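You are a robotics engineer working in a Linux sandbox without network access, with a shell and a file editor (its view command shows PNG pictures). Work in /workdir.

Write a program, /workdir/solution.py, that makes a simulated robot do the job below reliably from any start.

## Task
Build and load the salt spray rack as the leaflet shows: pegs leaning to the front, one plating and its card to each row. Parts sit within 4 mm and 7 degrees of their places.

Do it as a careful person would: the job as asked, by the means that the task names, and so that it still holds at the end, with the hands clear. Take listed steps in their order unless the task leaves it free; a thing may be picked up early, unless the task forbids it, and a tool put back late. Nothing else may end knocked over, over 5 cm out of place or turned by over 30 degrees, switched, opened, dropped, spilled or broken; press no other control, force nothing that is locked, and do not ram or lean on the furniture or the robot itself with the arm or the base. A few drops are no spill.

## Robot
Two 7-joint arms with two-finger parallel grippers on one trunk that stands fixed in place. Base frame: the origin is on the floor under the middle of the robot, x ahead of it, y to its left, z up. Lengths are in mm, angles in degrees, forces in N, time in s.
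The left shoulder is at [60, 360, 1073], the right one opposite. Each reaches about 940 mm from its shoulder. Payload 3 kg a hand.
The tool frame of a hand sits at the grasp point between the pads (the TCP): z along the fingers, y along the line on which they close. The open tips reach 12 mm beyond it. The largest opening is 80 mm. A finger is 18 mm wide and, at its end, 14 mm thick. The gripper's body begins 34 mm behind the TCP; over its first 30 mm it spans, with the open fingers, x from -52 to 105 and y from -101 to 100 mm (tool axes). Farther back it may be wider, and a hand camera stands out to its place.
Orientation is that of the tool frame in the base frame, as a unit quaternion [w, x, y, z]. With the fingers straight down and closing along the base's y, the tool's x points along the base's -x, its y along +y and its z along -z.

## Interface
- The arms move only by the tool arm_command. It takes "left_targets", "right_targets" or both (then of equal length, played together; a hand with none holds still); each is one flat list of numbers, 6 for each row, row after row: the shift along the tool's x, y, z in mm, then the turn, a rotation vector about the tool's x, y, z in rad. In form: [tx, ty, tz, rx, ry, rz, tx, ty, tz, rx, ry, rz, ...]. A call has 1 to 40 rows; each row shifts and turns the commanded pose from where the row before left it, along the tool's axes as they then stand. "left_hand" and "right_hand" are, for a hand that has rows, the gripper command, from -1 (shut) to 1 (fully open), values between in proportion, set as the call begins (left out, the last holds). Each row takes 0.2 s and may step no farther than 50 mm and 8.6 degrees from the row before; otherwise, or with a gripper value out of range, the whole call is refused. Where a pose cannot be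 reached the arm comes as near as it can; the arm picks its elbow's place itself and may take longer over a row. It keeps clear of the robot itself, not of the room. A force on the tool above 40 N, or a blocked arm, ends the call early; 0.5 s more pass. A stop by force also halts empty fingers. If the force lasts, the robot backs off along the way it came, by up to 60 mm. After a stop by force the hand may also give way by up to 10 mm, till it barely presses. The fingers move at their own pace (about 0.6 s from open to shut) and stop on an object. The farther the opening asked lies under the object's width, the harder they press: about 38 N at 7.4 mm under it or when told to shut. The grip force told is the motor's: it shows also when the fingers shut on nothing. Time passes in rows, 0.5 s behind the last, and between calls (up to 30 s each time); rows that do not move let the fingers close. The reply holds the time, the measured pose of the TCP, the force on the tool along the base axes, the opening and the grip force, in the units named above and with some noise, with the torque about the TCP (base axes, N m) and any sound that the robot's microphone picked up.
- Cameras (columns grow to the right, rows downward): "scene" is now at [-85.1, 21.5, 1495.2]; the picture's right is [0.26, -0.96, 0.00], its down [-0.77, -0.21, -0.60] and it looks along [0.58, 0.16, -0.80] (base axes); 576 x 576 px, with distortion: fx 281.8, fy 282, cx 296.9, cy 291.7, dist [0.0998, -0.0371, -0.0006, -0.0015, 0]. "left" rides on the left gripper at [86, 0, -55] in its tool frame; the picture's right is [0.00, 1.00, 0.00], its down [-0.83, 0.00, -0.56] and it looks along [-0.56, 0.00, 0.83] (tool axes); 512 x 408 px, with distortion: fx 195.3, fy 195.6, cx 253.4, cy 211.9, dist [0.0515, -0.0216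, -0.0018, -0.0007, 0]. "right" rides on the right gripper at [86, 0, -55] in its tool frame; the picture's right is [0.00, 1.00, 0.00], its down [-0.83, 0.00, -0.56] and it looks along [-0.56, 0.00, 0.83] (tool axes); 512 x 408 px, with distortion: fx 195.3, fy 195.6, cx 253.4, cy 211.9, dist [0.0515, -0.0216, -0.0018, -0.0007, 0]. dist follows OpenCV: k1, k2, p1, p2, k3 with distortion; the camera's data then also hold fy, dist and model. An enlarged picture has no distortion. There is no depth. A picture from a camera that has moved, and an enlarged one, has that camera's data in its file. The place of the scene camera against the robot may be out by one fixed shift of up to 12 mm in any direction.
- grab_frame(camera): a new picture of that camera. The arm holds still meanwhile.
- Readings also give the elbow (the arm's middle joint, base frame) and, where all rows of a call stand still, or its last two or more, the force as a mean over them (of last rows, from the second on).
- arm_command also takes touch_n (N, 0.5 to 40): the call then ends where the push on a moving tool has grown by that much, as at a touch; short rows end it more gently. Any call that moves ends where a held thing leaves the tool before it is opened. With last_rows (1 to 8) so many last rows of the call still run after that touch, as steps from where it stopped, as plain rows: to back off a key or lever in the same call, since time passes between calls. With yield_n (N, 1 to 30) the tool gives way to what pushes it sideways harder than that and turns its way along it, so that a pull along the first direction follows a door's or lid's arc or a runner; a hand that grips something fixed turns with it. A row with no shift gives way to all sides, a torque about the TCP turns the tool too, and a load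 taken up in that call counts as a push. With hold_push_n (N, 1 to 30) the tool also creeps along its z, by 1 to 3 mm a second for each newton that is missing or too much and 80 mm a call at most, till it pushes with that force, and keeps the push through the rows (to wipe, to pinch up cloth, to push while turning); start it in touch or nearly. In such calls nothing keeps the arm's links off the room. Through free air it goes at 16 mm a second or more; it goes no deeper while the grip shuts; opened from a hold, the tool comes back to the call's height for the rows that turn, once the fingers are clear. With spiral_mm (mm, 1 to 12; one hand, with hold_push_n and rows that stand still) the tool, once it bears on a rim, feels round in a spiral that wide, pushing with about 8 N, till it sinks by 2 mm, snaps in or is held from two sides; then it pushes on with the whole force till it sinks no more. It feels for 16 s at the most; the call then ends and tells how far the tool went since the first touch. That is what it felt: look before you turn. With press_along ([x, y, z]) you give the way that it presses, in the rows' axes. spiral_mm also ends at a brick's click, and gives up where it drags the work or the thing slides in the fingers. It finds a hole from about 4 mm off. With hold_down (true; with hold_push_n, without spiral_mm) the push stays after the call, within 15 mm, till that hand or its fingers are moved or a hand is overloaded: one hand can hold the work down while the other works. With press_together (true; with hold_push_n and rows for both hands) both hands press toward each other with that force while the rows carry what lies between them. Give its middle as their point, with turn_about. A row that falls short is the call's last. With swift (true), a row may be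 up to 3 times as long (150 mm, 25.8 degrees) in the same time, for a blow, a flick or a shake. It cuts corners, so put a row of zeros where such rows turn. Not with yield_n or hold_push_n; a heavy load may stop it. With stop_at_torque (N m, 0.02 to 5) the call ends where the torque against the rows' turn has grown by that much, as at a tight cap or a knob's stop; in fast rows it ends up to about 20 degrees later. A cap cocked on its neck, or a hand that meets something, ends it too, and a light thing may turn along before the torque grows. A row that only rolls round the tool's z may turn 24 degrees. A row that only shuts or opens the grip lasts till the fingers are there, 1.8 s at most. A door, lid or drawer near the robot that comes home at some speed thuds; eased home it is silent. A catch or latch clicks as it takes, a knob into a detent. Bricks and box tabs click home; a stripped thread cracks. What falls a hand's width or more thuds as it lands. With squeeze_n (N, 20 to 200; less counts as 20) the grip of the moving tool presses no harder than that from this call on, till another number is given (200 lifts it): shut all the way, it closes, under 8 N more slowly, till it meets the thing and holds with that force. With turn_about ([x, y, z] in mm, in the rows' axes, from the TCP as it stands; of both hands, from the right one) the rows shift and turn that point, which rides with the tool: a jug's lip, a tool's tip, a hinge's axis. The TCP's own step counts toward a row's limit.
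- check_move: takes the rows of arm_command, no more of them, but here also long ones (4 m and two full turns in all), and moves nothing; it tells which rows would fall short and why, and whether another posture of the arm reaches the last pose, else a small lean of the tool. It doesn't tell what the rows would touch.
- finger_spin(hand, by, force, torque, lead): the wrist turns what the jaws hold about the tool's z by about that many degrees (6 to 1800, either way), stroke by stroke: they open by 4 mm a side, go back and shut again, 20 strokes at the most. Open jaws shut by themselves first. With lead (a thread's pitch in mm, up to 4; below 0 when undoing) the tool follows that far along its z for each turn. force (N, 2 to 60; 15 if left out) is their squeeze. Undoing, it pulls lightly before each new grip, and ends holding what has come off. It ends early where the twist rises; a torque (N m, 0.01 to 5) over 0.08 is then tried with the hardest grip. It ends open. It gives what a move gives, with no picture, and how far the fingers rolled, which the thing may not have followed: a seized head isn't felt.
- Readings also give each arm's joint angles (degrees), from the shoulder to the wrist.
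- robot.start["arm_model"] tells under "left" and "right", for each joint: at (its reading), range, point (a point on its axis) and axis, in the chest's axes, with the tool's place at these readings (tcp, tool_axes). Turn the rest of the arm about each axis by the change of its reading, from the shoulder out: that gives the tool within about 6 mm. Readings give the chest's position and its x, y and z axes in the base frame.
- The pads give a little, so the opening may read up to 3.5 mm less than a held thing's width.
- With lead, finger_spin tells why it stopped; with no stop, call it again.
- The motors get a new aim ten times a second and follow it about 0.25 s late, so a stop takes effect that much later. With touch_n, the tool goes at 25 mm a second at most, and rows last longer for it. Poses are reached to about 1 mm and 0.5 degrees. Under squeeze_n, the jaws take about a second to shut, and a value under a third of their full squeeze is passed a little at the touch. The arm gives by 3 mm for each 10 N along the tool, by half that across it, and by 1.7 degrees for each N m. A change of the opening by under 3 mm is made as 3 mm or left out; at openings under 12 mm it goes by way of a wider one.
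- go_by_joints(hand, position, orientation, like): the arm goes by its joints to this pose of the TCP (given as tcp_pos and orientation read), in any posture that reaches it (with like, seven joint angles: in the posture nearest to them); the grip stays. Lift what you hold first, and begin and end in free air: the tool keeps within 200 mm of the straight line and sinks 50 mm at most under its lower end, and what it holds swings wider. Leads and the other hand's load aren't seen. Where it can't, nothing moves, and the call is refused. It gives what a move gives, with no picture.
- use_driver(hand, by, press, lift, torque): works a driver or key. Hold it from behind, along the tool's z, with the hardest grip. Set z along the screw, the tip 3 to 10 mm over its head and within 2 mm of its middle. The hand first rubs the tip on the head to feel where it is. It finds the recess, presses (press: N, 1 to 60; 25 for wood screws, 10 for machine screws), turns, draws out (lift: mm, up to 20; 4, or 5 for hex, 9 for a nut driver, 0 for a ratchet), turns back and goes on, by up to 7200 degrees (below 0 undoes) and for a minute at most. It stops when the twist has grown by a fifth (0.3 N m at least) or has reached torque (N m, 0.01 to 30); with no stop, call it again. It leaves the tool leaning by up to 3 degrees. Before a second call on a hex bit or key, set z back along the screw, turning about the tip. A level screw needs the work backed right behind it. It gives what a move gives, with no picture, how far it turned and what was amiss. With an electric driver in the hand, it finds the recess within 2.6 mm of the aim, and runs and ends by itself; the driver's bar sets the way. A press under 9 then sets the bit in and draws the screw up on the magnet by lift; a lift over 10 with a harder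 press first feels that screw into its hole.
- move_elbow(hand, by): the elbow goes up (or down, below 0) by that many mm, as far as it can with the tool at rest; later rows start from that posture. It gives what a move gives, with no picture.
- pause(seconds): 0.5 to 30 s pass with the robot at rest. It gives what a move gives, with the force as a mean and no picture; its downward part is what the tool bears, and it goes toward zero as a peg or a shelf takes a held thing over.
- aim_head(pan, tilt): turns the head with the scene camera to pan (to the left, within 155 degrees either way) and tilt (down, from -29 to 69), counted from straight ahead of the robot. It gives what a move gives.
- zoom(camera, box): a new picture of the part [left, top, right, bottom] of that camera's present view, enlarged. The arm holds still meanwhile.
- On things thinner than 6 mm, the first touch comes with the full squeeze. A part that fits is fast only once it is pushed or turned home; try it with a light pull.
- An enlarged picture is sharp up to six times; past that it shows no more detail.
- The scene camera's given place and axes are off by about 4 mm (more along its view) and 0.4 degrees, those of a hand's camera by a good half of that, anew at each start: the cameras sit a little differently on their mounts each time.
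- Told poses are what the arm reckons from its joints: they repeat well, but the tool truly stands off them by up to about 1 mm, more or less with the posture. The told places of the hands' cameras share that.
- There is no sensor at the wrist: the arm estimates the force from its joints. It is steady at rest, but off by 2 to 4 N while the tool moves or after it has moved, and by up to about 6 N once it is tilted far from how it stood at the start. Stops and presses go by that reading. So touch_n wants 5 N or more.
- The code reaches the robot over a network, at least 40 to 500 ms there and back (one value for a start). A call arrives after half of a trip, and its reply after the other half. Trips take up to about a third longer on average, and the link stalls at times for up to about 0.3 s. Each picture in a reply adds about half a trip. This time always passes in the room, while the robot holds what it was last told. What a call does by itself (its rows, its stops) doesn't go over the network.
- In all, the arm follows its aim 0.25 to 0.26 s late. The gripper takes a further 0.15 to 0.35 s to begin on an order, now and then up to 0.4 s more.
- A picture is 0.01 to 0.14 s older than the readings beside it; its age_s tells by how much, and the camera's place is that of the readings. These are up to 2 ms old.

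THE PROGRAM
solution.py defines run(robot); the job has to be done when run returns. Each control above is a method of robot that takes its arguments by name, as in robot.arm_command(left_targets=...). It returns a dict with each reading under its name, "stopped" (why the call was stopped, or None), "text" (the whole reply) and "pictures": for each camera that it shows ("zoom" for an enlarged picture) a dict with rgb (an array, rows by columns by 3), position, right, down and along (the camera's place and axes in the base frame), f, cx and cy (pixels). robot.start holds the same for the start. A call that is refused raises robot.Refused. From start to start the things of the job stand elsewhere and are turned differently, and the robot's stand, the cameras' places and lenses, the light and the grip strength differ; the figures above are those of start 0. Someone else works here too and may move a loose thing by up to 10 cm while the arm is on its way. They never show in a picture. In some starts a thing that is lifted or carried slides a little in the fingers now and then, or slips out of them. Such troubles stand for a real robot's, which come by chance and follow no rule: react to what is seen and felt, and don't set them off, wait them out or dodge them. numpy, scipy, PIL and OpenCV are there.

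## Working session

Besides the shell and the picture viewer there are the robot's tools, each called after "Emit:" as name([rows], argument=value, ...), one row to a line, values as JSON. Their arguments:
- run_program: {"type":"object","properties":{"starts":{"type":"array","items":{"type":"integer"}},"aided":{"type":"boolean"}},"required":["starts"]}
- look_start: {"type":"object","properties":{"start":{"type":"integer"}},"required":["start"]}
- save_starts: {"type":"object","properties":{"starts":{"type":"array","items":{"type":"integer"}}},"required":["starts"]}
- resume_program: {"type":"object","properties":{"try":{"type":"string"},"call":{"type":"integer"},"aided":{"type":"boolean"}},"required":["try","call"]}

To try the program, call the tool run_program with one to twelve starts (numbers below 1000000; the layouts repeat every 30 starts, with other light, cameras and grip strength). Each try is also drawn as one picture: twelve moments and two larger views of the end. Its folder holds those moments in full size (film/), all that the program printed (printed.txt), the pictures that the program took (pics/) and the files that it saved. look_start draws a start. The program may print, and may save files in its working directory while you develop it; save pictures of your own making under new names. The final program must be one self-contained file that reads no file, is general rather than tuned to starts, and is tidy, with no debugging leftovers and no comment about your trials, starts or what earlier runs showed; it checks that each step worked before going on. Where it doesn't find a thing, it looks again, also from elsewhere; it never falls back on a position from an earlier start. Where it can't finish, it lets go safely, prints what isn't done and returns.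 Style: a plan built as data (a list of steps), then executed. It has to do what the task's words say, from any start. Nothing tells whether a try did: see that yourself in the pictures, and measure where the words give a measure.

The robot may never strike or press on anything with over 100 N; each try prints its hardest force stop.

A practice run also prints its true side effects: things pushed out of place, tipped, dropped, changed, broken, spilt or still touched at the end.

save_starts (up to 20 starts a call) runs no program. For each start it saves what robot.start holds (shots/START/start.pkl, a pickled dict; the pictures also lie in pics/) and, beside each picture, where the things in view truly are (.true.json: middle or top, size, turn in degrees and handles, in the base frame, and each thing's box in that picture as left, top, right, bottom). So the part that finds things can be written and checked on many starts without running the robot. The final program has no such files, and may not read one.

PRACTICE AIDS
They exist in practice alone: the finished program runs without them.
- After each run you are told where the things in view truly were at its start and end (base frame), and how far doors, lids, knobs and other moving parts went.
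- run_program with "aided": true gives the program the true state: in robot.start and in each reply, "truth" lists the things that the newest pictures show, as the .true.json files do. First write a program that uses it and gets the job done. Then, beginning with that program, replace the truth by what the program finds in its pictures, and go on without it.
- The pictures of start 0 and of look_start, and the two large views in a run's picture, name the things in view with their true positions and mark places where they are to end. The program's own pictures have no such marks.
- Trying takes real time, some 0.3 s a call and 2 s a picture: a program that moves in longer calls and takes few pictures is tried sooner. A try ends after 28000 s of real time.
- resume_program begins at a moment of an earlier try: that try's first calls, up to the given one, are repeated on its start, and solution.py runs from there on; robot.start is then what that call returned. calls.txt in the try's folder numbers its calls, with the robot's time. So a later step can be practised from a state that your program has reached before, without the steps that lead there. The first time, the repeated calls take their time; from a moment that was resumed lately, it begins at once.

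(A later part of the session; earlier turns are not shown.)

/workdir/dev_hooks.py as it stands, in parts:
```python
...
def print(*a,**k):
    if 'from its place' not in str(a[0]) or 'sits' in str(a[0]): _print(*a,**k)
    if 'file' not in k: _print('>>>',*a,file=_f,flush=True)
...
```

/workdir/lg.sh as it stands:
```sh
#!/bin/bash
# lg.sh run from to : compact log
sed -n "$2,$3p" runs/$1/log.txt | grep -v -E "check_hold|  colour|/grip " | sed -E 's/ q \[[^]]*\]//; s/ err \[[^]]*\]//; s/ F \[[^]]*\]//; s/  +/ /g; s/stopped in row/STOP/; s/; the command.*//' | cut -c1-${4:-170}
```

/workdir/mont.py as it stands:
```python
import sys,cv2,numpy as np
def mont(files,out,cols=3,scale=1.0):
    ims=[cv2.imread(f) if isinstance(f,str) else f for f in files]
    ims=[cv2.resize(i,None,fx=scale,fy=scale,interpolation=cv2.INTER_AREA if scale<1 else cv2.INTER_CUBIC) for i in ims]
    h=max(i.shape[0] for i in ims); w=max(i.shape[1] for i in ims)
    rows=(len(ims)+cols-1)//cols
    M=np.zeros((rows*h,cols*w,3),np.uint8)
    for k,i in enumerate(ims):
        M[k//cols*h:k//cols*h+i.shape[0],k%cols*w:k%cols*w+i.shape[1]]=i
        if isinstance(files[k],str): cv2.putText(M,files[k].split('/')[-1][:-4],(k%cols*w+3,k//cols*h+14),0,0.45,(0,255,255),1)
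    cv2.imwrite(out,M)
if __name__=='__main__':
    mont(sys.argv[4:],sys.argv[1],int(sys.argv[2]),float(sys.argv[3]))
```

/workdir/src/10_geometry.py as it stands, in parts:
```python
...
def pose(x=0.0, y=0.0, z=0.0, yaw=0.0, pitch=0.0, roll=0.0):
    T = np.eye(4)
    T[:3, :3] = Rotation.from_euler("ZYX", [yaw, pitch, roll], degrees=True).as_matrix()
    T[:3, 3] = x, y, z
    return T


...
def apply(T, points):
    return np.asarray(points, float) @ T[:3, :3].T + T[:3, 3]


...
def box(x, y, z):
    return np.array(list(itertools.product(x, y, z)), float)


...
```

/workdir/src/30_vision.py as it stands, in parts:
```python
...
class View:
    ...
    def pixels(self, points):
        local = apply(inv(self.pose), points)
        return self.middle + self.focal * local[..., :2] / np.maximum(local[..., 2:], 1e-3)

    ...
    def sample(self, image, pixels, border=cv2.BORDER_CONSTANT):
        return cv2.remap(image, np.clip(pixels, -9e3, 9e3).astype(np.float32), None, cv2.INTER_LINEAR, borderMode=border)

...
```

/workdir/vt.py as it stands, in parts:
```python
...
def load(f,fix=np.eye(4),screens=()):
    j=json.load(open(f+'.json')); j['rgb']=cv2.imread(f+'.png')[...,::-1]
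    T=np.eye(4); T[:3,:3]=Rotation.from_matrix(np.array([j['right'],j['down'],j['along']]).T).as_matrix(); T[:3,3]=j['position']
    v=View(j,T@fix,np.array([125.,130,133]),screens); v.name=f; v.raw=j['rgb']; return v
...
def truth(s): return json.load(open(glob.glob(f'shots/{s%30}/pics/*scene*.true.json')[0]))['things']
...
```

```bash
cd /workdir && python3 - <<'EOF'
exec(open('vt.py').read())
rows=[]
for s in [*range(30),*range(900,960)]:
    v=load(f'shots/{s}/pics/000_scene'); t=truth(s)[0]
    B=pose(*t['centre'][:2],772,t['yaw']); px=v.pixels(apply(B,box(np.arange(-80,81,8),np.arange(-50,71,8),(0,))))
    c=np.log(np.median(v.sample(v.rgb,px[None])[0],0)+4)
    L=np.log(v.raw.reshape(-1,3)+4.); d=c-L.mean(0); e=c-np.log(v.raw.reshape(-1,3).mean(0)+4)
    rows.append([d.mean(),d[0]-d[2],d[1]-(d[0]+d[2])/2,e.mean(),e[0]-e[2],e[1]-(e[0]+e[2])/2])
R=np.array(rows); print(R.mean(0)); print(R.std(0)); print(R.min(0)); print(R.max(0))
EOF
./lg.sh 025_start5 677 745 190; echo ...; sed -n 1430,1444p runs/025_start5/log.txt | cut -c1-200
```

```text
[ 0.09 -0.09 -0.02 -0.11 -0.09 -0.  ]
[0.07 0.01 0.   0.08 0.01 0.  ]
[-0.08 -0.12 -0.03 -0.31 -0.12 -0.01]
[ 0.25 -0.06 -0.02  0.09 -0.07  0.  ]
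>>> silver nut 1: 0.4 mm and 0.8 degrees from its place
 costs [ 9. 10. 10.1 10.2 10.5]
 to_seat left [ 374.2 31.3 779.8 90.7 -15. -180. ] tilt 15 w 17.0 cramp 0.0 -> [382.6 241.9 830.1 97.7 -14.5 164.5] tilt 21 w 17.0 cramp 0.8 0.9s
681s l travel/go/go 10 [374.8 31.6 844.4] w 22.8 0.0 
 fit#276 sight nut [-2.3 8.7 -1.2 -0. -0. -0.1] sup 0.19 f 980
>>> silver nut 2: the part is not where it was seen
682s l travel/go/go 4 [372.9 104.6 920.9] w 22.8 0.1 
689s l travel/go/go 19 [ 331.8 700.6 1130. ] w 80.1 0.0 
690s r raise_elbow [ 330.9 -701.5 1126.3] elbow [-112.9, -523.9, 1296.1] [-11.9, -371.0, 1390.9] 
695s r travel/go/go 19 [376.2 -40.8 917.6] w 79.4 0.1 
 hunt#277 nut silver ['0.88[377.4 31. 759.2 -85.8 -0. 90. ]'] 7.2s
 truth [([378.0, 31.0, 758.0], 94.0, 90)]
705s r travel/go/go 14 [366.1 32.9 888.8] w 79.4 0.1 
711s r travel/go/go 27 [389.4 29.4 888.5] w 79.4 0.0 
 hunt#278 nut silver ['0.48[377.9 30.9 770.3 -84.2 -0. 0. ]'] 4.1s
 truth [([378.0, 31.0, 758.0], 94.0, 90)]
717s r travel/go/go 6 [ 341.9 30.6 1052.1] w 79.4 0.1 
 fit#279 review nut [ 0.2 0.1 0.1 0. -0. -0.5] sup 0.86 f 339
721s r travel/go/go 14 [ 376. -77.8 1031.9] w 79.4 0.1 
 hunt#280 nut silver ['0.85[378.3 30.3 760.5 93.7 -0. 90. ]'] 7.2s
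 truth [([378.0, 31.0, 758.0], 94.0, 90)]
732s r travel/go/go 14 [349.7 32. 907.8] w 79.4 0.0 
738s r travel/go/go 26 [390.5 28.4 888.9] w 79.4 0.1 
 hunt#281 nut silver ['0.48[379.8 31.1 766.4 156.7 0. -0.1]'] 4.0s
 truth [([378.0, 31.0, 758.0], 94.0, 90)]
746s r travel/go/go 21 [ 330. -699.8 1130.7] w 79.4 0.1 
 detect stand wood 4 ['0.84[ 631.7 -116. 750.3 -102.8 -0. 0.1]'] 0.3s
 detect tray white 4 ['0.80[ 395.9 -101.5 750.9 3.1 -0.2 -0.1]'] 0.4s
 detect nut silver 4 ['0.67[374.3 32. 752.8 38.3 0. -0. ]'] 0.4s
 costs [13.9 14. 14.1 14.2 14.5]
 to_seat right [ 374.3 32. 779.8 -81.7 -0.1 -180. ] tilt 0 w 17.0 cramp 0.0 -> [ 382.6 241.9 830.1 -86.2 -0. -165. ] tilt 15 w 17.0 cramp 0.8 1.0s
750s r raise_elbow [ 330.2 -699. 1131.1] elbow [-86.8, -461.0, 1346.8] [-6.1, -361.0, 1392.8] 
755s r travel/go/go 21 [374.2 32.5 844.9] w 79.4 0.1 
 fit#282 sight nut [-2.8 1.1 0.1 0. 0. -0.5] sup 0.10 f 980
>>> silver nut 2: the part is not where it was seen
759s r travel/go/go 7 [455.1 -46.6 893.9] w 23.4 0.1 
763s r travel/go/go 8 [376.9 -40.1 918.5] w 80.1 0.1 
 hunt#283 nut silver ['0.91[378.3 31.3 759.5 93.3 -0. 90. ]'] 11.8s
 truth [([378.0, 31.0, 758.0], 94.0, 90)]
776s r travel/go/go 14 [365.7 33.4 888.1] w 80.1 0.1 
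783s r travel/go/go 27 [390.1 28.5 888.4] w 80.1 0.0 
 hunt#284 nut silver ['0.48[377.8 30.9 770.2 -82.5 -0. 0. ]'] 4.5s
 truth [([378.0, 31.0, 758.0], 94.0, 90)]
789s r travel/go/go 6 [ 342.3 30.2 1051.9] w 80.1 0.1 
 fit#285 review nut [-0.4 0.3 0. -0. 0. 0.4] sup 0.83 f 340
792s r travel/go/go 14 [ 376.8 -76.7 1032. ] w 80.1 0.0 
 hunt#286 nut silver ['0.87[378.4 30.7 759.8 -86. -0. 90. ]'] 8.3s
 truth [([378.0, 31.0, 758.0], 94.0, 90)]
804s r travel/go/go 14 [350.1 32.8 908.6] w 80.1 0.1 
810s r travel/go/go 26 [389.8 29.1 888. ] w 80.1 0.2 
 hunt#287 nut silver ['0.55A[377.4 30.9 762.3 -85.1 -0.1 63.1]'] 4.3s
 truth [([378.0, 31.0, 758.0], 94.0, 90)]
820s r travel/go/go 21 [ 330.1 -700.8 1129.9] w 80.1 0.0 
 detect stand wood 4 ['0.84[ 631.8 -116. 750.3 -102.8 -0. 0.1]'] 0.3s
 detect tray white 4 ['0.78[ 396. -101.5 750.9 3.1 -0.2 -0.2]'] 0.4s
 detect nut silver 4 ['0.67[374.2 31.4 752.8 30.9 0. -0. ]'] 0.4s
 costs [13.9 14. 14.1 14.2 14.5]
 to_seat right [374.2 31.4 779.8 -89.1 -0. 180. ] tilt 0 w 17.0 cramp 0.0 -> [ 382.6 241.9 830.1 -86.2 -0. -165. ] tilt 15 w 17.0 cramp 0.8 1.1s
823s r raise_elbow [ 330.6 -700.1 1129.7] elbow [-85.0, -460.9, 1348.1] [-12.9, -369.9, 1391.1] 
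828s r travel/go/go 21 [372.2 29.9 842.2] w 80.1 0.0 
 fit#288 sight nut [-2. 1.4 0.3 0. 0. -1. ] sup 0.12 f 980
>>> silver nut 2: the part is not where it was seen
832s r travel/go/go 8 [456. -47.1 893.6] w 24.1 0.0 
...
>>> silver nut 2: 2.2 mm and 0.5 degrees from its place
1680s r travel/go/go 8 [ 476.1  227.7 1017. ] err [ 0.2  0.4 -0.2 -0.1  0.   0. ] w 22.8 0.0 F [-0.8, -1.4, -0.3] q [35, 37, 27, 77, -17, 70, -72] 
1682s r inspect/overlook/grip 1 [ 476.   227.9 1017. ] err [-0.2 -0.1 -0.  -0.   0.  -0. ] w 80.1 0.0 F [-0.8, -1.4, -0.4] q [35, 37, 27, 77, -17, 70, -72] 
  fit#505 measure bar [-0.8 -0.7  0.2 -0.   0.   0.2] sup 0.81 f 580
  fit#506 measure nut [-0.8  4.5  1.   0.8  0.3  0.3] sup 0.94 f 580
  colour black 0.89
1685s r travel/go/go 8 [463.8 286.6 962.3] err [ 0.5 -0.6  0.4 -0.1  0.1 -0. ] w 80.1 0.0 F [-2.6, -1.6, 0.5] q [42, 44, 27, 75, -37, 61, -102] 
  fit#507 measure bar [-1.2 -0.4  0.6 -0.   0.   0.1] sup 0.83 f 447
  fit#508 measure nut [-1.1  4.  -0.7  0.1  0.3 -0.1] sup 0.87 f 447
  colour black 0.90
1688s r travel/go/go 14 [394.7 227.8 976.7] err [-0.2  0.6  0.1 -0.  -0.2 -0.1] w 80.1 0.1 F [-0.2, -0.6, -0.5] q [42, 29, 22, 94, -12, 59, -23] 
  fit#509 measure bar [-0.   1.5  1.2 -0.   0.   0.1] sup 0.89 f 642
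  fit#510 measure nut [-0.8  0.9 -0.1 -0.1  0.1  0.1] sup 0.91 f 642
  colour silver 0.99
>>> silver nut 1: 1.2 mm and 0.2 degrees from its place
```

```bash
cd /workdir && python3 mont.py /tmp/m.png 3 1.0 runs/025_start5/f505.jpg runs/025_start5/f506.jpg runs/025_start5/f507.jpg runs/025_start5/f508.jpg runs/025_start5/f278.jpg 2>&1 | tail -3; ./lg.sh 025_start5 1345 1430 170 | tail -50
```

```text
1573s r travel/go/go 21 [373.9 30.5 843.3] w 29.7 0.1 
 fit#478 sight nut [-2.1 1.5 0.3 -0. 0. -1.1] sup 0.13 f 980
>>> silver nut 2: the part is not where it was seen
1576s r raise_elbow [374.8 30.8 843.3] elbow [214.8, -274.1, 1347.1] [192.9, -255.0, 1351.8] 
1578s r travel/go/go 5 [375.5 44.6 966.1] w 23.8 0.1 
1583s r travel/go/go 14 [320.6 29.6 939.3] w 79.4 0.0 
 hunt#479 nut silver ['0.79[377.9 30.6 760.2 93.9 0. 90. ]'] 6.9s
 truth [([378.0, 31.0, 758.0], 94.0, 90)]
1596s r travel/go/go 26 [348.4 33. 909.4] w 79.4 0.0 
1598s r travel/go/go 8 [428.5 -18.6 851. ] w 79.4 0.0 
 hunt#480 nut silver ['0.78[377.4 31.2 758.7 93.8 -0. 90. ]'] 7.8s
 truth [([378.0, 31.0, 758.0], 94.0, 90)]
 costs [2174.2 2178.1 2180.7 2181.2 2182.4]
 to_seat None 0.3s
 costs [ 8. 8.8 10.3 11.2 12.6]
 to_take right [ 363.1 30.3 766.1 3.8 -45. -179.9] tilt 45 w 19.6 cramp 0.0 6.8s
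1610s r travel/go/go 11 [362.7 30.7 831.6] w 79.4 0.1 
 fit#481 sight nut [-0.3 -0.2 -1.1 0. 0. 0.1] sup 0.97 f 980
1615s r take/seize/feel 15 [362.8 29.5 765.6] w 26.6 0.1 
 fit#482 sight nut [ 0. 0.1 0. 0. 0. -0. ] sup 1.00 f 839
1618s r lift/go/go 2 [363.5 29.4 800.4] w 18.9 28.1 
 costs [2.5 2.5 2.5 2.6 2.7]
 costs [2.5 2.5 2.5 2.6 2.7]
1623s r park/new/unwind 8 [ 363.1 28.5 1110.4] w 18.9 28.3 
1627s r unwind [ 329.6 -700.3 1129.9] elbow [161.0, -193.0, 1335.0] [29.0, -329.9, 1397.2] 
 to_bench [386.7 -84.1 786.2 -0. 33. 179.9] tilt 33 w 19.6 cramp 0.0 11.9s
1634s r travel/go/go 32 [382.5 -82.4 822.6] w 18.9 28.8 
1635s r travel/go/go 2 [387.4 -84.5 821.9] w 18.9 29.1 
1638s r move_aside/set_down/feel 16 [387. -84.6 785. ] w 18.9 28.5 STOP 15 (right hand): the force on the tool changed by as much as was asked
1641s r release/go/go 3 [387. -84.6 836. ] w 25.9 0.1 
1645s r travel/go/go 15 [384.1 -72.1 888.4] w 25.9 0.1 
1650s r travel/go/go 14 [357.6 -85.9 886.3] w 79.8 0.0 
 hunt#488 nut silver ['0.95[386. -84.5 768.9 -89.3 -0. 0.1]'] 4.6s
 truth [([386.0, -85.0, 768.0], 30.0, 180)]
 costs [7.2 7.3 7.8 7.9 8.1]
 to_seat right [ 385.9 -84.5 780.9 -89.3 -0. -179.9] tilt 0 w 17.0 cramp 0.0 -> [ 383.4 240.7 830.1 -85.8 0. -165. ] tilt 15 w 17.0 cramp 0.8 2.5s
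1658s r travel/go/go 14 [386.4 -85.5 846.2] w 79.8 0.0 
 fit#489 sight nut [ 0.1 0.3 -0.8 0. -0. -0.6] sup 0.95 f 980
1664s r take/seize/feel 14 [386.7 -84. 780.4] w 23.4 0.1 
 fit#490 sight nut [ 0.1 0.2 0. -0. 0. 0. ] sup 0.99 f 754
1666s r lift/go/go 2 [385.9 -84.5 815.5] w 16.4 32.4 
1670s r travel/go/go 15 [369.5 239.5 888. ] w 16.4 32.1 
 fit#496 aim bar [ 0.5 -1.8 0.7 0. 0. -0.2] sup 0.95 f 348
1672s r see_through/insert/feel 7 [376.9 237.7 857.9] w 16.4 32.8 
 fit#502 aim bar [ 0.1 0.3 0.3 0. 0. -0.1] sup 0.76 f 222
1676s r see_through/insert/feel 13 [383.9 240.6 830.2] w 16.4 33.2 
1678s r release/go/go 3 [371.3 238.5 877.6] w 22.8 0.0 
 fit#503 measure bar [-0.4 -0. 0.7 0. 0. 0. ] sup 0.92 f 376
 fit#504 measure nut [-0.2 2. -1. -0.3 -0.3 0.1] sup 0.79 f 376
>>> silver nut 2: 2.2 mm and 0.5 degrees from its place
```

View /tmp/m.png

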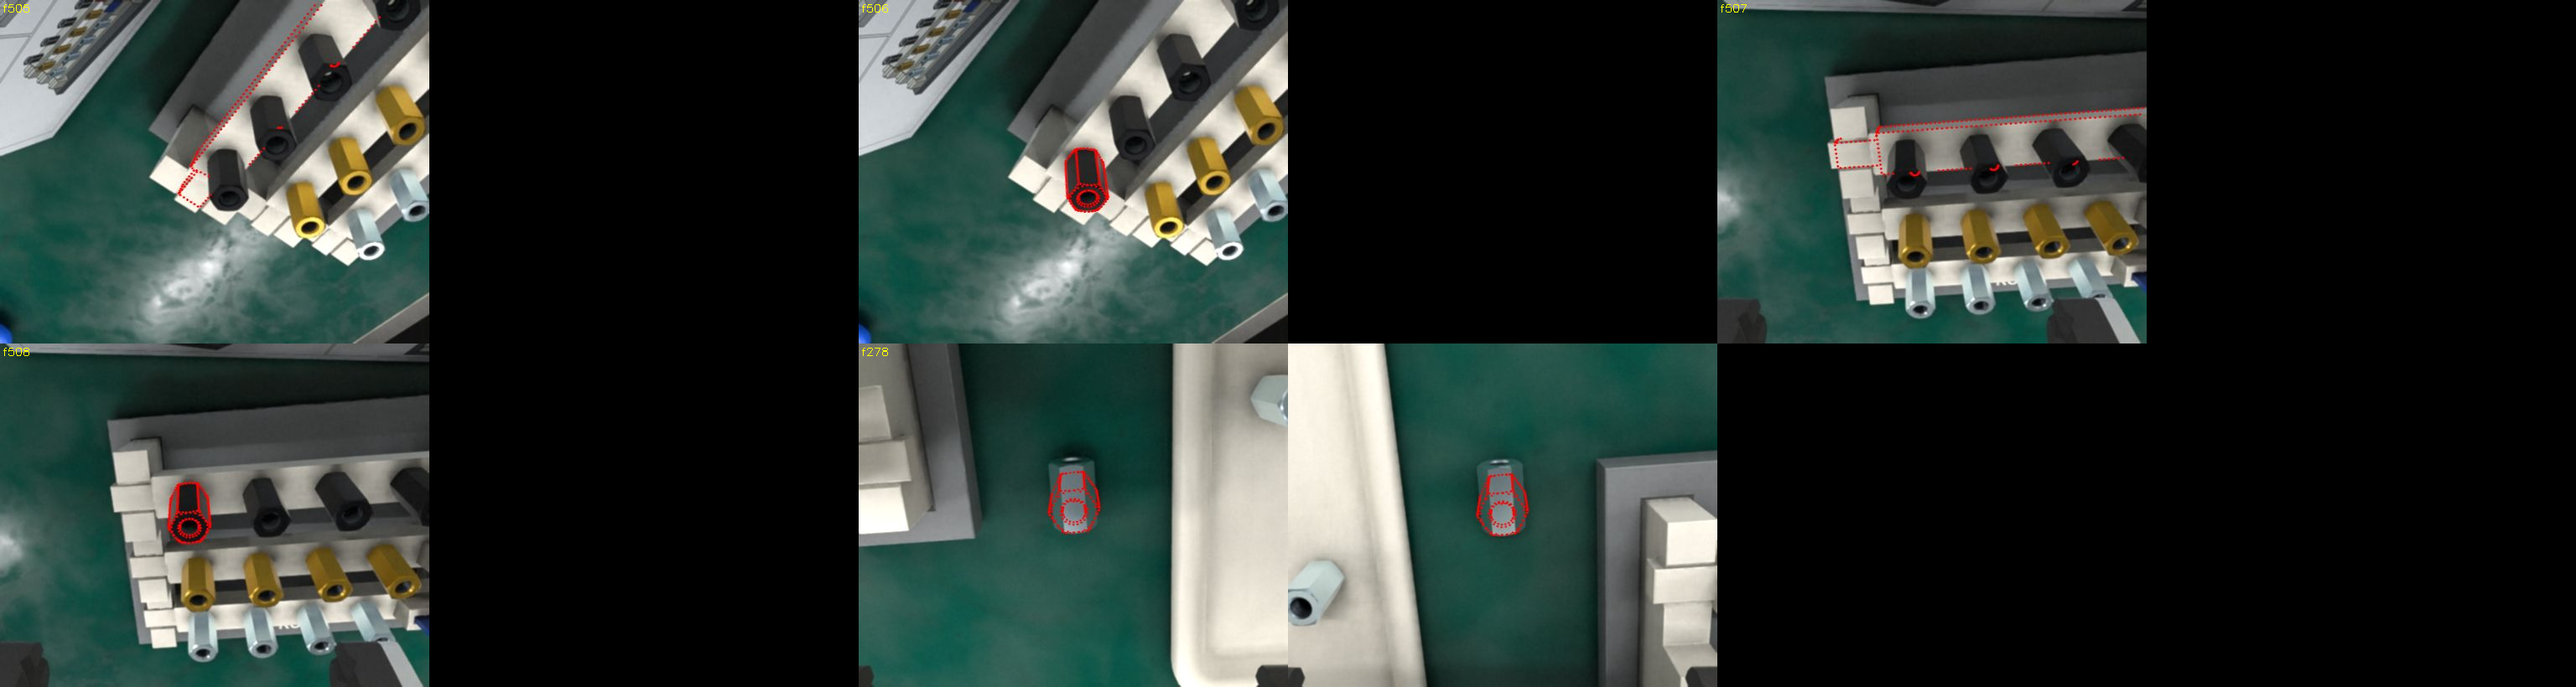

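```bash
cd /workdir && python3 - <<'EOF'
import cv2,numpy as np
a=cv2.imread('runs/025_start5/f507.jpg')[60:300,90:400]; b=cv2.imread('runs/025_start5/f508.jpg')[60:300,90:400]
cv2.imwrite('/tmp/m.png',cv2.resize(np.hstack([a,b]),None,fx=2.6,fy=2.6,interpolation=cv2.INTER_CUBIC))
EOF
grep -n -E "aim bar|measure bar|measure nut" runs/025_start5/log.txt | sed -n 1,200p | awk '{$1=$1};1' | cut -c1-90 | tail -75
```

```text
591: fit#247 aim bar [ 0.6 -0.2 -0.2 0.1 -0. 0. ] sup 0.82 f 225
595: fit#248 measure bar [-0.3 -0.4 0.7 0.1 -0.1 0.1] sup 0.85 f 381
596: fit#249 measure nut [-0.1 1. -1.1 -0.6 -0.3 0.3] sup 0.82 f 381
663: fit#267 aim bar [-1.3 0.7 1.2 -0. 0. -0.1] sup 0.89 f 398
670: fit#273 aim bar [ 0.2 -0.5 1.1 -0. 0. -0.1] sup 0.91 f 261
674: fit#274 measure bar [-0.7 0.3 0.7 -0.1 0.1 0.2] sup 0.91 f 411
675: fit#275 measure nut [-0. 0.4 -0.1 -0.7 0.3 0.3] sup 0.89 f 411
883: fit#320 aim bar [ 0.8 0.4 0.8 0. -0. 0.1] sup 0.92 f 347
890: fit#326 aim bar [-0.3 0.5 0.2 0. -0.1 -0. ] sup 0.88 f 224
894: fit#327 measure bar [ 0.4 -0.1 0.7 0. -0. 0.1] sup 0.91 f 376
895: fit#328 measure nut [ 0.3 0.7 -1.3 -0.3 0.1 0. ] sup 0.81 f 376
914: fit#336 aim bar [ 0.5 -0. 0.5 0. -0.1 0.1] sup 0.82 f 406
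921: fit#342 aim bar [ 0.2 -0.3 0.3 0.1 -0. -0.1] sup 0.84 f 275
925: fit#343 measure bar [-0.1 -0.8 0.6 0.1 -0.1 0. ] sup 0.90 f 417
926: fit#344 measure nut [ 0.4 0.3 -0.9 0.5 0.5 -1.1] sup 0.74 f 417
961: fit#355 aim bar [ 0.4 -0.4 -0.2 0.1 -0. 0.2] sup 0.91 f 335
968: fit#361 aim bar [ 0.1 -0.1 -0.3 -0. -0. -0. ] sup 0.89 f 210
972: fit#362 measure bar [-0.5 0.1 -0.2 0.1 -0. -0.1] sup 0.92 f 387
1162: fit#409 aim bar [-0.7 -0.5 0.5 0. 0. 0.1] sup 0.79 f 365
1169: fit#415 aim bar [-0.1 -0.2 0.7 0. 0. -0.1] sup 0.85 f 249
1173: fit#416 measure bar [-0.1 0.3 0.6 0. 0. 0.1] sup 0.89 f 428
1268: fit#441 aim bar [0.4 0.5 0.5 0.1 0. 0.4] sup 0.86 f 275
1275: fit#447 aim bar [ 0.3 -0.7 0.3 0.3 0. -0.2] sup 0.88 f 210
1279: fit#448 measure bar [-0.4 0.5 0.7 0.2 0. -0.1] sup 0.88 f 286
1287: fit#450 measure bar [-1. -0. 1. -0.1 0.1 -0.1] sup 0.91 f 622
1288: fit#451 measure nut [-0.4 0.6 -0.7 0.1 0.1 -0.1] sup 0.84 f 622
1291: fit#452 measure bar [-1.3 0.4 1.4 -0.1 0.1 -0.3] sup 0.88 f 509
1292: fit#453 measure nut [-0.5 0.6 -0.7 0.4 0.2 -0.3] sup 0.88 f 509
1295: fit#454 measure bar [-1.4 0.3 1.1 0.1 0.1 -0.3] sup 0.80 f 438
1296: fit#455 measure nut [-0. 0.8 -0.7 -0.2 -0.2 -0.5] sup 0.85 f 438
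1299: fit#456 measure bar [-1.6 0.2 1. 0.1 0.1 -0.3] sup 0.82 f 401
1300: fit#457 measure nut [ 0.2 -0.2 -0.9 0.1 -2.1 -0.1] sup 0.75 f 401
1303: fit#458 measure bar [-1.7 0.1 0.6 0.1 0.1 -0.3] sup 0.84 f 421
1308: fit#460 measure bar [-0.6 0.2 0.8 -0. 0.1 -0.2] sup 0.91 f 424
1309: fit#461 measure nut [-0.4 0.8 -0.2 1.3 0.7 -0.1] sup 0.71 f 424
1312: fit#462 measure bar [-1. 0.2 1.3 0.1 0.1 -0.4] sup 0.87 f 562
1313: fit#463 measure nut [-0.3 -0.1 -0.2 -0.1 -0.2 0.3] sup 0.69 f 562
1316: fit#464 measure bar [-1.2 0.2 1. 0.1 0.1 -0.4] sup 0.87 f 579
1317: fit#465 measure nut [ 0.3 -0.5 -0.3 0. -0.2 -0.7] sup 0.75 f 579
1320: fit#466 measure bar [-1.4 -0. 0.3 0. 0.1 -0.4] sup 0.84 f 563
1325: fit#468 measure bar [-0.3 1.1 0.5 0. 0. -0. ] sup 0.85 f 487
1326: fit#469 measure nut [-0.6 -0.4 0.2 -0.2 -0.3 -0.3] sup 0.85 f 487
1329: fit#470 measure bar [-0.2 0.4 0.6 -0. 0. -0.2] sup 0.85 f 560
1330: fit#471 measure nut [-0.8 -0. -0.7 -0. -0.2 0.1] sup 0.85 f 560
1333: fit#472 measure bar [-0.4 0.3 0.3 0. 0. -0.3] sup 0.84 f 600
1334: fit#473 measure nut [-0.1 -0.3 -0.2 0.5 -0.3 -1. ] sup 0.90 f 600
1337: fit#474 measure bar [-0.6 0.3 0.2 -0. 0. -0.3] sup 0.77 f 625
1338: fit#475 measure nut [-0.8 -0.3 -0.8 0.1 -0.1 -0.1] sup 0.92 f 625
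1341: fit#476 measure bar [-0.8 0.2 0. 0. 0. -0.3] sup 0.81 f 625
1416: fit#496 aim bar [ 0.5 -1.8 0.7 0. 0. -0.2] sup 0.95 f 348
1423: fit#502 aim bar [ 0.1 0.3 0.3 0. 0. -0.1] sup 0.76 f 222
1427: fit#503 measure bar [-0.4 -0. 0.7 0. 0. 0. ] sup 0.92 f 376
1428: fit#504 measure nut [-0.2 2. -1. -0.3 -0.3 0.1] sup 0.79 f 376
1433: fit#505 measure bar [-0.8 -0.7 0.2 -0. 0. 0.2] sup 0.81 f 580
1434: fit#506 measure nut [-0.8 4.5 1. 0.8 0.3 0.3] sup 0.94 f 580
1437: fit#507 measure bar [-1.2 -0.4 0.6 -0. 0. 0.1] sup 0.83 f 447
1438: fit#508 measure nut [-1.1 4. -0.7 0.1 0.3 -0.1] sup 0.87 f 447
1441: fit#509 measure bar [-0. 1.5 1.2 -0. 0. 0.1] sup 0.89 f 642
1442: fit#510 measure nut [-0.8 0.9 -0.1 -0.1 0.1 0.1] sup 0.91 f 642
1445: fit#511 measure bar [0.1 1.5 1.3 0. 0. 0. ] sup 0.86 f 617
1446: fit#512 measure nut [-0.2 0.2 -0.8 0.2 0.1 -0.2] sup 0.80 f 617
1449: fit#513 measure bar [0. 1.6 1.1 0. 0. 0. ] sup 0.85 f 586
1450: fit#514 measure nut [-0.8 0.2 -0.5 0.1 0.1 0.5] sup 0.81 f 586
1453: fit#515 measure bar [ 0. 1.9 1. 0. -0. -0. ] sup 0.89 f 468
1454: fit#516 measure nut [-0.4 0. -0.5 0.3 0.1 -0.5] sup 0.80 f 468
1457: fit#517 measure bar [-0. 1.9 0.8 0. -0. -0. ] sup 0.92 f 486
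1463: fit#519 measure bar [-1.2 2.3 0.5 -0. 0. 0.1] sup 0.94 f 432
1464: fit#520 measure nut [-0.1 -0.2 -0.3 0.5 -0.2 -0.4] sup 0.79 f 432
1467: fit#521 measure bar [-1.2 2.2 0.5 0. 0. 0. ] sup 0.89 f 471
1468: fit#522 measure nut [-0.4 -0.4 -0.1 -0.3 0.3 0.7] sup 0.80 f 471
1471: fit#523 measure bar [-1. 1.4 -0.2 0.1 0. 0. ] sup 0.91 f 494
1472: fit#524 measure nut [ 0.3 -0.2 0.1 0.1 0.2 -0.7] sup 0.93 f 494
1475: fit#525 measure bar [-0.9 1.5 -0.3 0.1 0. -0. ] sup 0.94 f 487
1476: fit#526 measure nut [-0.4 -0.3 -0.6 0.5 -0.3 -0.4] sup 0.87 f 487
1479: fit#527 measure bar [-0.9 1.3 -0.6 0. 0. -0. ] sup 0.91 f 454
```

View /tmp/m.png

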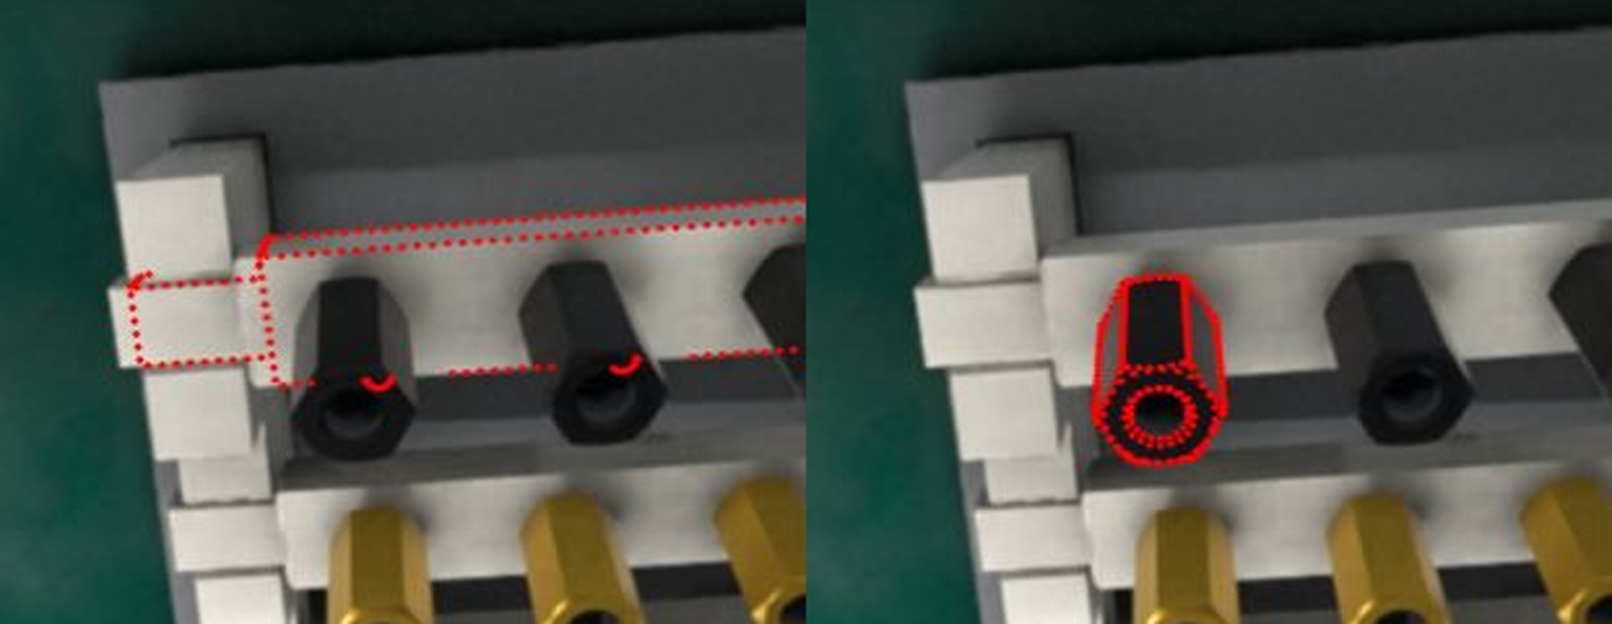

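```bash
cd /workdir && ./lg.sh 025_start5 1004 1135 170 | grep -v -E "raise_elbow|travel/go"
```

```text
>>> red card: practice drop
1214s r see_through/recover/feel 3 [567.6 -76.4 877.8] w 48.6 0.1 
 hunt#369 nut silver [] 1.4s
 truth [([378.0, 31.0, 758.0], 94.0, 90)]
 hunt#370 card red ['0.90A[597.8 -73.2 769.7 96. -0. -91.5]'] 3.2s
 truth [([598.0, -73.0, 768.0], -84.0, 90)]
 hunt#371 nut silver [] 1.4s
 truth [([378.0, 31.0, 758.0], 94.0, 90)]
 hunt#372 card red ['0.95A[597.4 -72.9 768.9 96.1 -0.1 -90.7]'] 3.7s
 truth [([598.0, -73.0, 768.0], -84.0, 90)]
 costs [2537.2 2539.2 2558.2 2561.2 3026. ]
 to_seat None 0.2s
 costs [35.2 36.1 37.2 38.1 38.6]
 to_take right [ 577.4 -75. 780.8 -174. 30.7 179.8] tilt 31 w 24.0 cramp 0.1 2.7s
 fit#373 sight card [ 1.1 0.4 -0.4 -0.2 1.7 -0. ] sup 1.00 f 980
1242s r take/seize/feel 13 [579.3 -74.6 781.1] w 30.8 0.2 
 fit#374 sight card [ 0.1 -0. 0.2 -0. -0.1 0. ] sup 0.50 f 980
>>> red card: the part is not where it was seen
1244s r see_through/recover/feel 3 [579.2 -74.6 820.8] w 30.8 0.2 
 hunt#375 nut silver [] 1.3s
 truth [([378.0, 31.0, 758.0], 94.0, 90)]
 hunt#376 card red ['0.92A[598. -72.9 769.3 -83.9 0.1 -88.7]'] 3.2s
 truth [([598.0, -73.0, 768.0], -84.0, 90)]
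 hunt#377 nut silver [] 1.2s
 truth [([378.0, 31.0, 758.0], 94.0, 90)]
 hunt#378 card red ['0.94A[597.4 -72.8 768.9 96.1 -0.1 -90.7]'] 3.8s
 truth [([598.0, -73.0, 768.0], -84.0, 90)]
 costs [2526.6 2528.6 2547.4 2550.4 3017.6]
 to_seat None 0.2s
 costs [35.2 36.1 37.2 38.1 38.5]
 to_take right [ 577.3 -75. 780.7 -174. 30.7 179.9] tilt 31 w 24.0 cramp 0.1 2.4s
 fit#379 sight card [ 1.2 0. -0.4 -0.3 1.8 -0.1] sup 1.00 f 980
1274s r take/seize/feel 13 [578.8 -75. 780.8] w 31.1 0.0 
 fit#380 sight card [ 0.1 0.4 -0.2 0. 0.1 0.3] sup 0.46 f 980
>>> red card: the part is not where it was seen
1276s r see_through/recover/feel 3 [578.4 -74.9 820.4] w 31.1 0.0 
 hunt#381 nut silver [] 1.4s
 truth [([378.0, 31.0, 758.0], 94.0, 90)]
 hunt#382 card red ['0.91A[597.8 -73. 769.7 -83.8 0.5 -89. ]'] 3.0s
 truth [([598.0, -73.0, 768.0], -84.0, 90)]
 hunt#383 nut silver [] 1.3s
 truth [([378.0, 31.0, 758.0], 94.0, 90)]
 hunt#384 card red ['0.95A[597.4 -72.9 768.8 96. -0. -90.7]'] 4.1s
 truth [([598.0, -73.0, 768.0], -84.0, 90)]
 costs [2538.2 2540.2 2559.3 2562.3 3030.3]
 to_seat None 0.2s
 costs [35.2 36.1 37.5 38.4 38.9]
 to_take right [ 577.4 -75. 780.6 -174.1 30.7 179.9] tilt 31 w 24.0 cramp 0.1 3.7s
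 fit#385 sight card [ 1.4 0.3 -0.1 -0.2 1.8 0.1] sup 1.00 f 980
1304s r take/seize/feel 15 [578.8 -75.2 781.1] w 31.1 0.3 
 fit#386 sight card [ 0.1 0. -0.1 0.1 -0.1 0.2] sup 0.51 f 980
>>> red card: the part is not where it was seen
1306s r see_through/recover/feel 3 [579.2 -74.8 820.8] w 31.1 0.1 
 hunt#387 nut silver [] 1.3s
 truth [([378.0, 31.0, 758.0], 94.0, 90)]
 hunt#388 card red ['0.95A[597.9 -73. 769.5 -83.9 0.4 -88.2]'] 3.3s
 truth [([598.0, -73.0, 768.0], -84.0, 90)]
 costs [2399.9 2403.3 2419.9 2422.9 3012.9]
 to_seat None 0.2s
 costs [35.3 36.7 36.8 38.1 38.2]
 to_take right [ 577.6 -75.2 780.9 -174.1 31.8 179.6] tilt 32 w 24.0 cramp 0.0 2.8s
 fit#389 sight card [-0.4 0.2 -1.1 -0.6 1.1 -0. ] sup 0.83 f 980
1325s r take/seize/feel 15 [578.4 -74.4 781.1] w 30.8 0.1 
 fit#390 sight card [ 0.1 0.1 0.3 -0.1 1.8 0.1] sup 0.43 f 980
>>> red card: the part is not where it was seen
1327s r see_through/recover/feel 3 [577.8 -75.7 820.6] w 30.8 0.1 
 hunt#391 nut silver [] 2.8s
 truth [([378.0, 31.0, 758.0], 94.0, 90)]
 hunt#392 card red ['0.92A[598. -73. 769.1 -83.6 0.2 -89.5]'] 3.6s
 truth [([598.0, -73.0, 768.0], -84.0, 90)]
 costs [2574.6 2576.7 2595.8 2598.8 3020.8]
 to_seat None 0.2s
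 costs [35.4 36.3 37.8 38.6 39. ]
 to_take right [ 578.1 -75.3 781. -173.7 30.5 179.8] tilt 31 w 24.0 cramp 0.0 3.3s
 fit#393 sight card [ 0.5 0.5 -0.5 -0.4 1.6 -0.4] sup 1.00 f 980
1347s r take/seize/feel 14 [579.1 -74.6 781. ] w 31.5 0.0 
 fit#394 sight card [ 0.1 -0. 0. 0.1 -0.2 0.2] sup 0.51 f 980
1350s r lift/go/go 5 [548.4 -74.8 815.1] w 22.8 20.8 
 costs [6.8 7. 7.1 7.2 7.3]
 costs [11.7 12. 12.1 12.3 12.4]
 to_bench [ 410.2 -84. 768.1 -180. 29.6 -180. ] tilt 30 w 24.0 cramp 0.3 20.7s
1368s r move_aside/set_down/feel 16 [409.7 -83.4 768.8] w 22.8 20.4 STOP 14 (right hand): the force on the tool changed by as much as was asked
1371s r release/go/go 3 [409.8 -83.6 818.2] w 29.7 0.1 
1373s r park/new/unwind 8 [ 409.2 -84.2 1109.7] w 29.7 0.1 
1378s r unwind [ 329.5 -699.7 1130.4] elbow [321.9, -513.0, 1195.0] [29.9, -329.9, 1396.8] 
```

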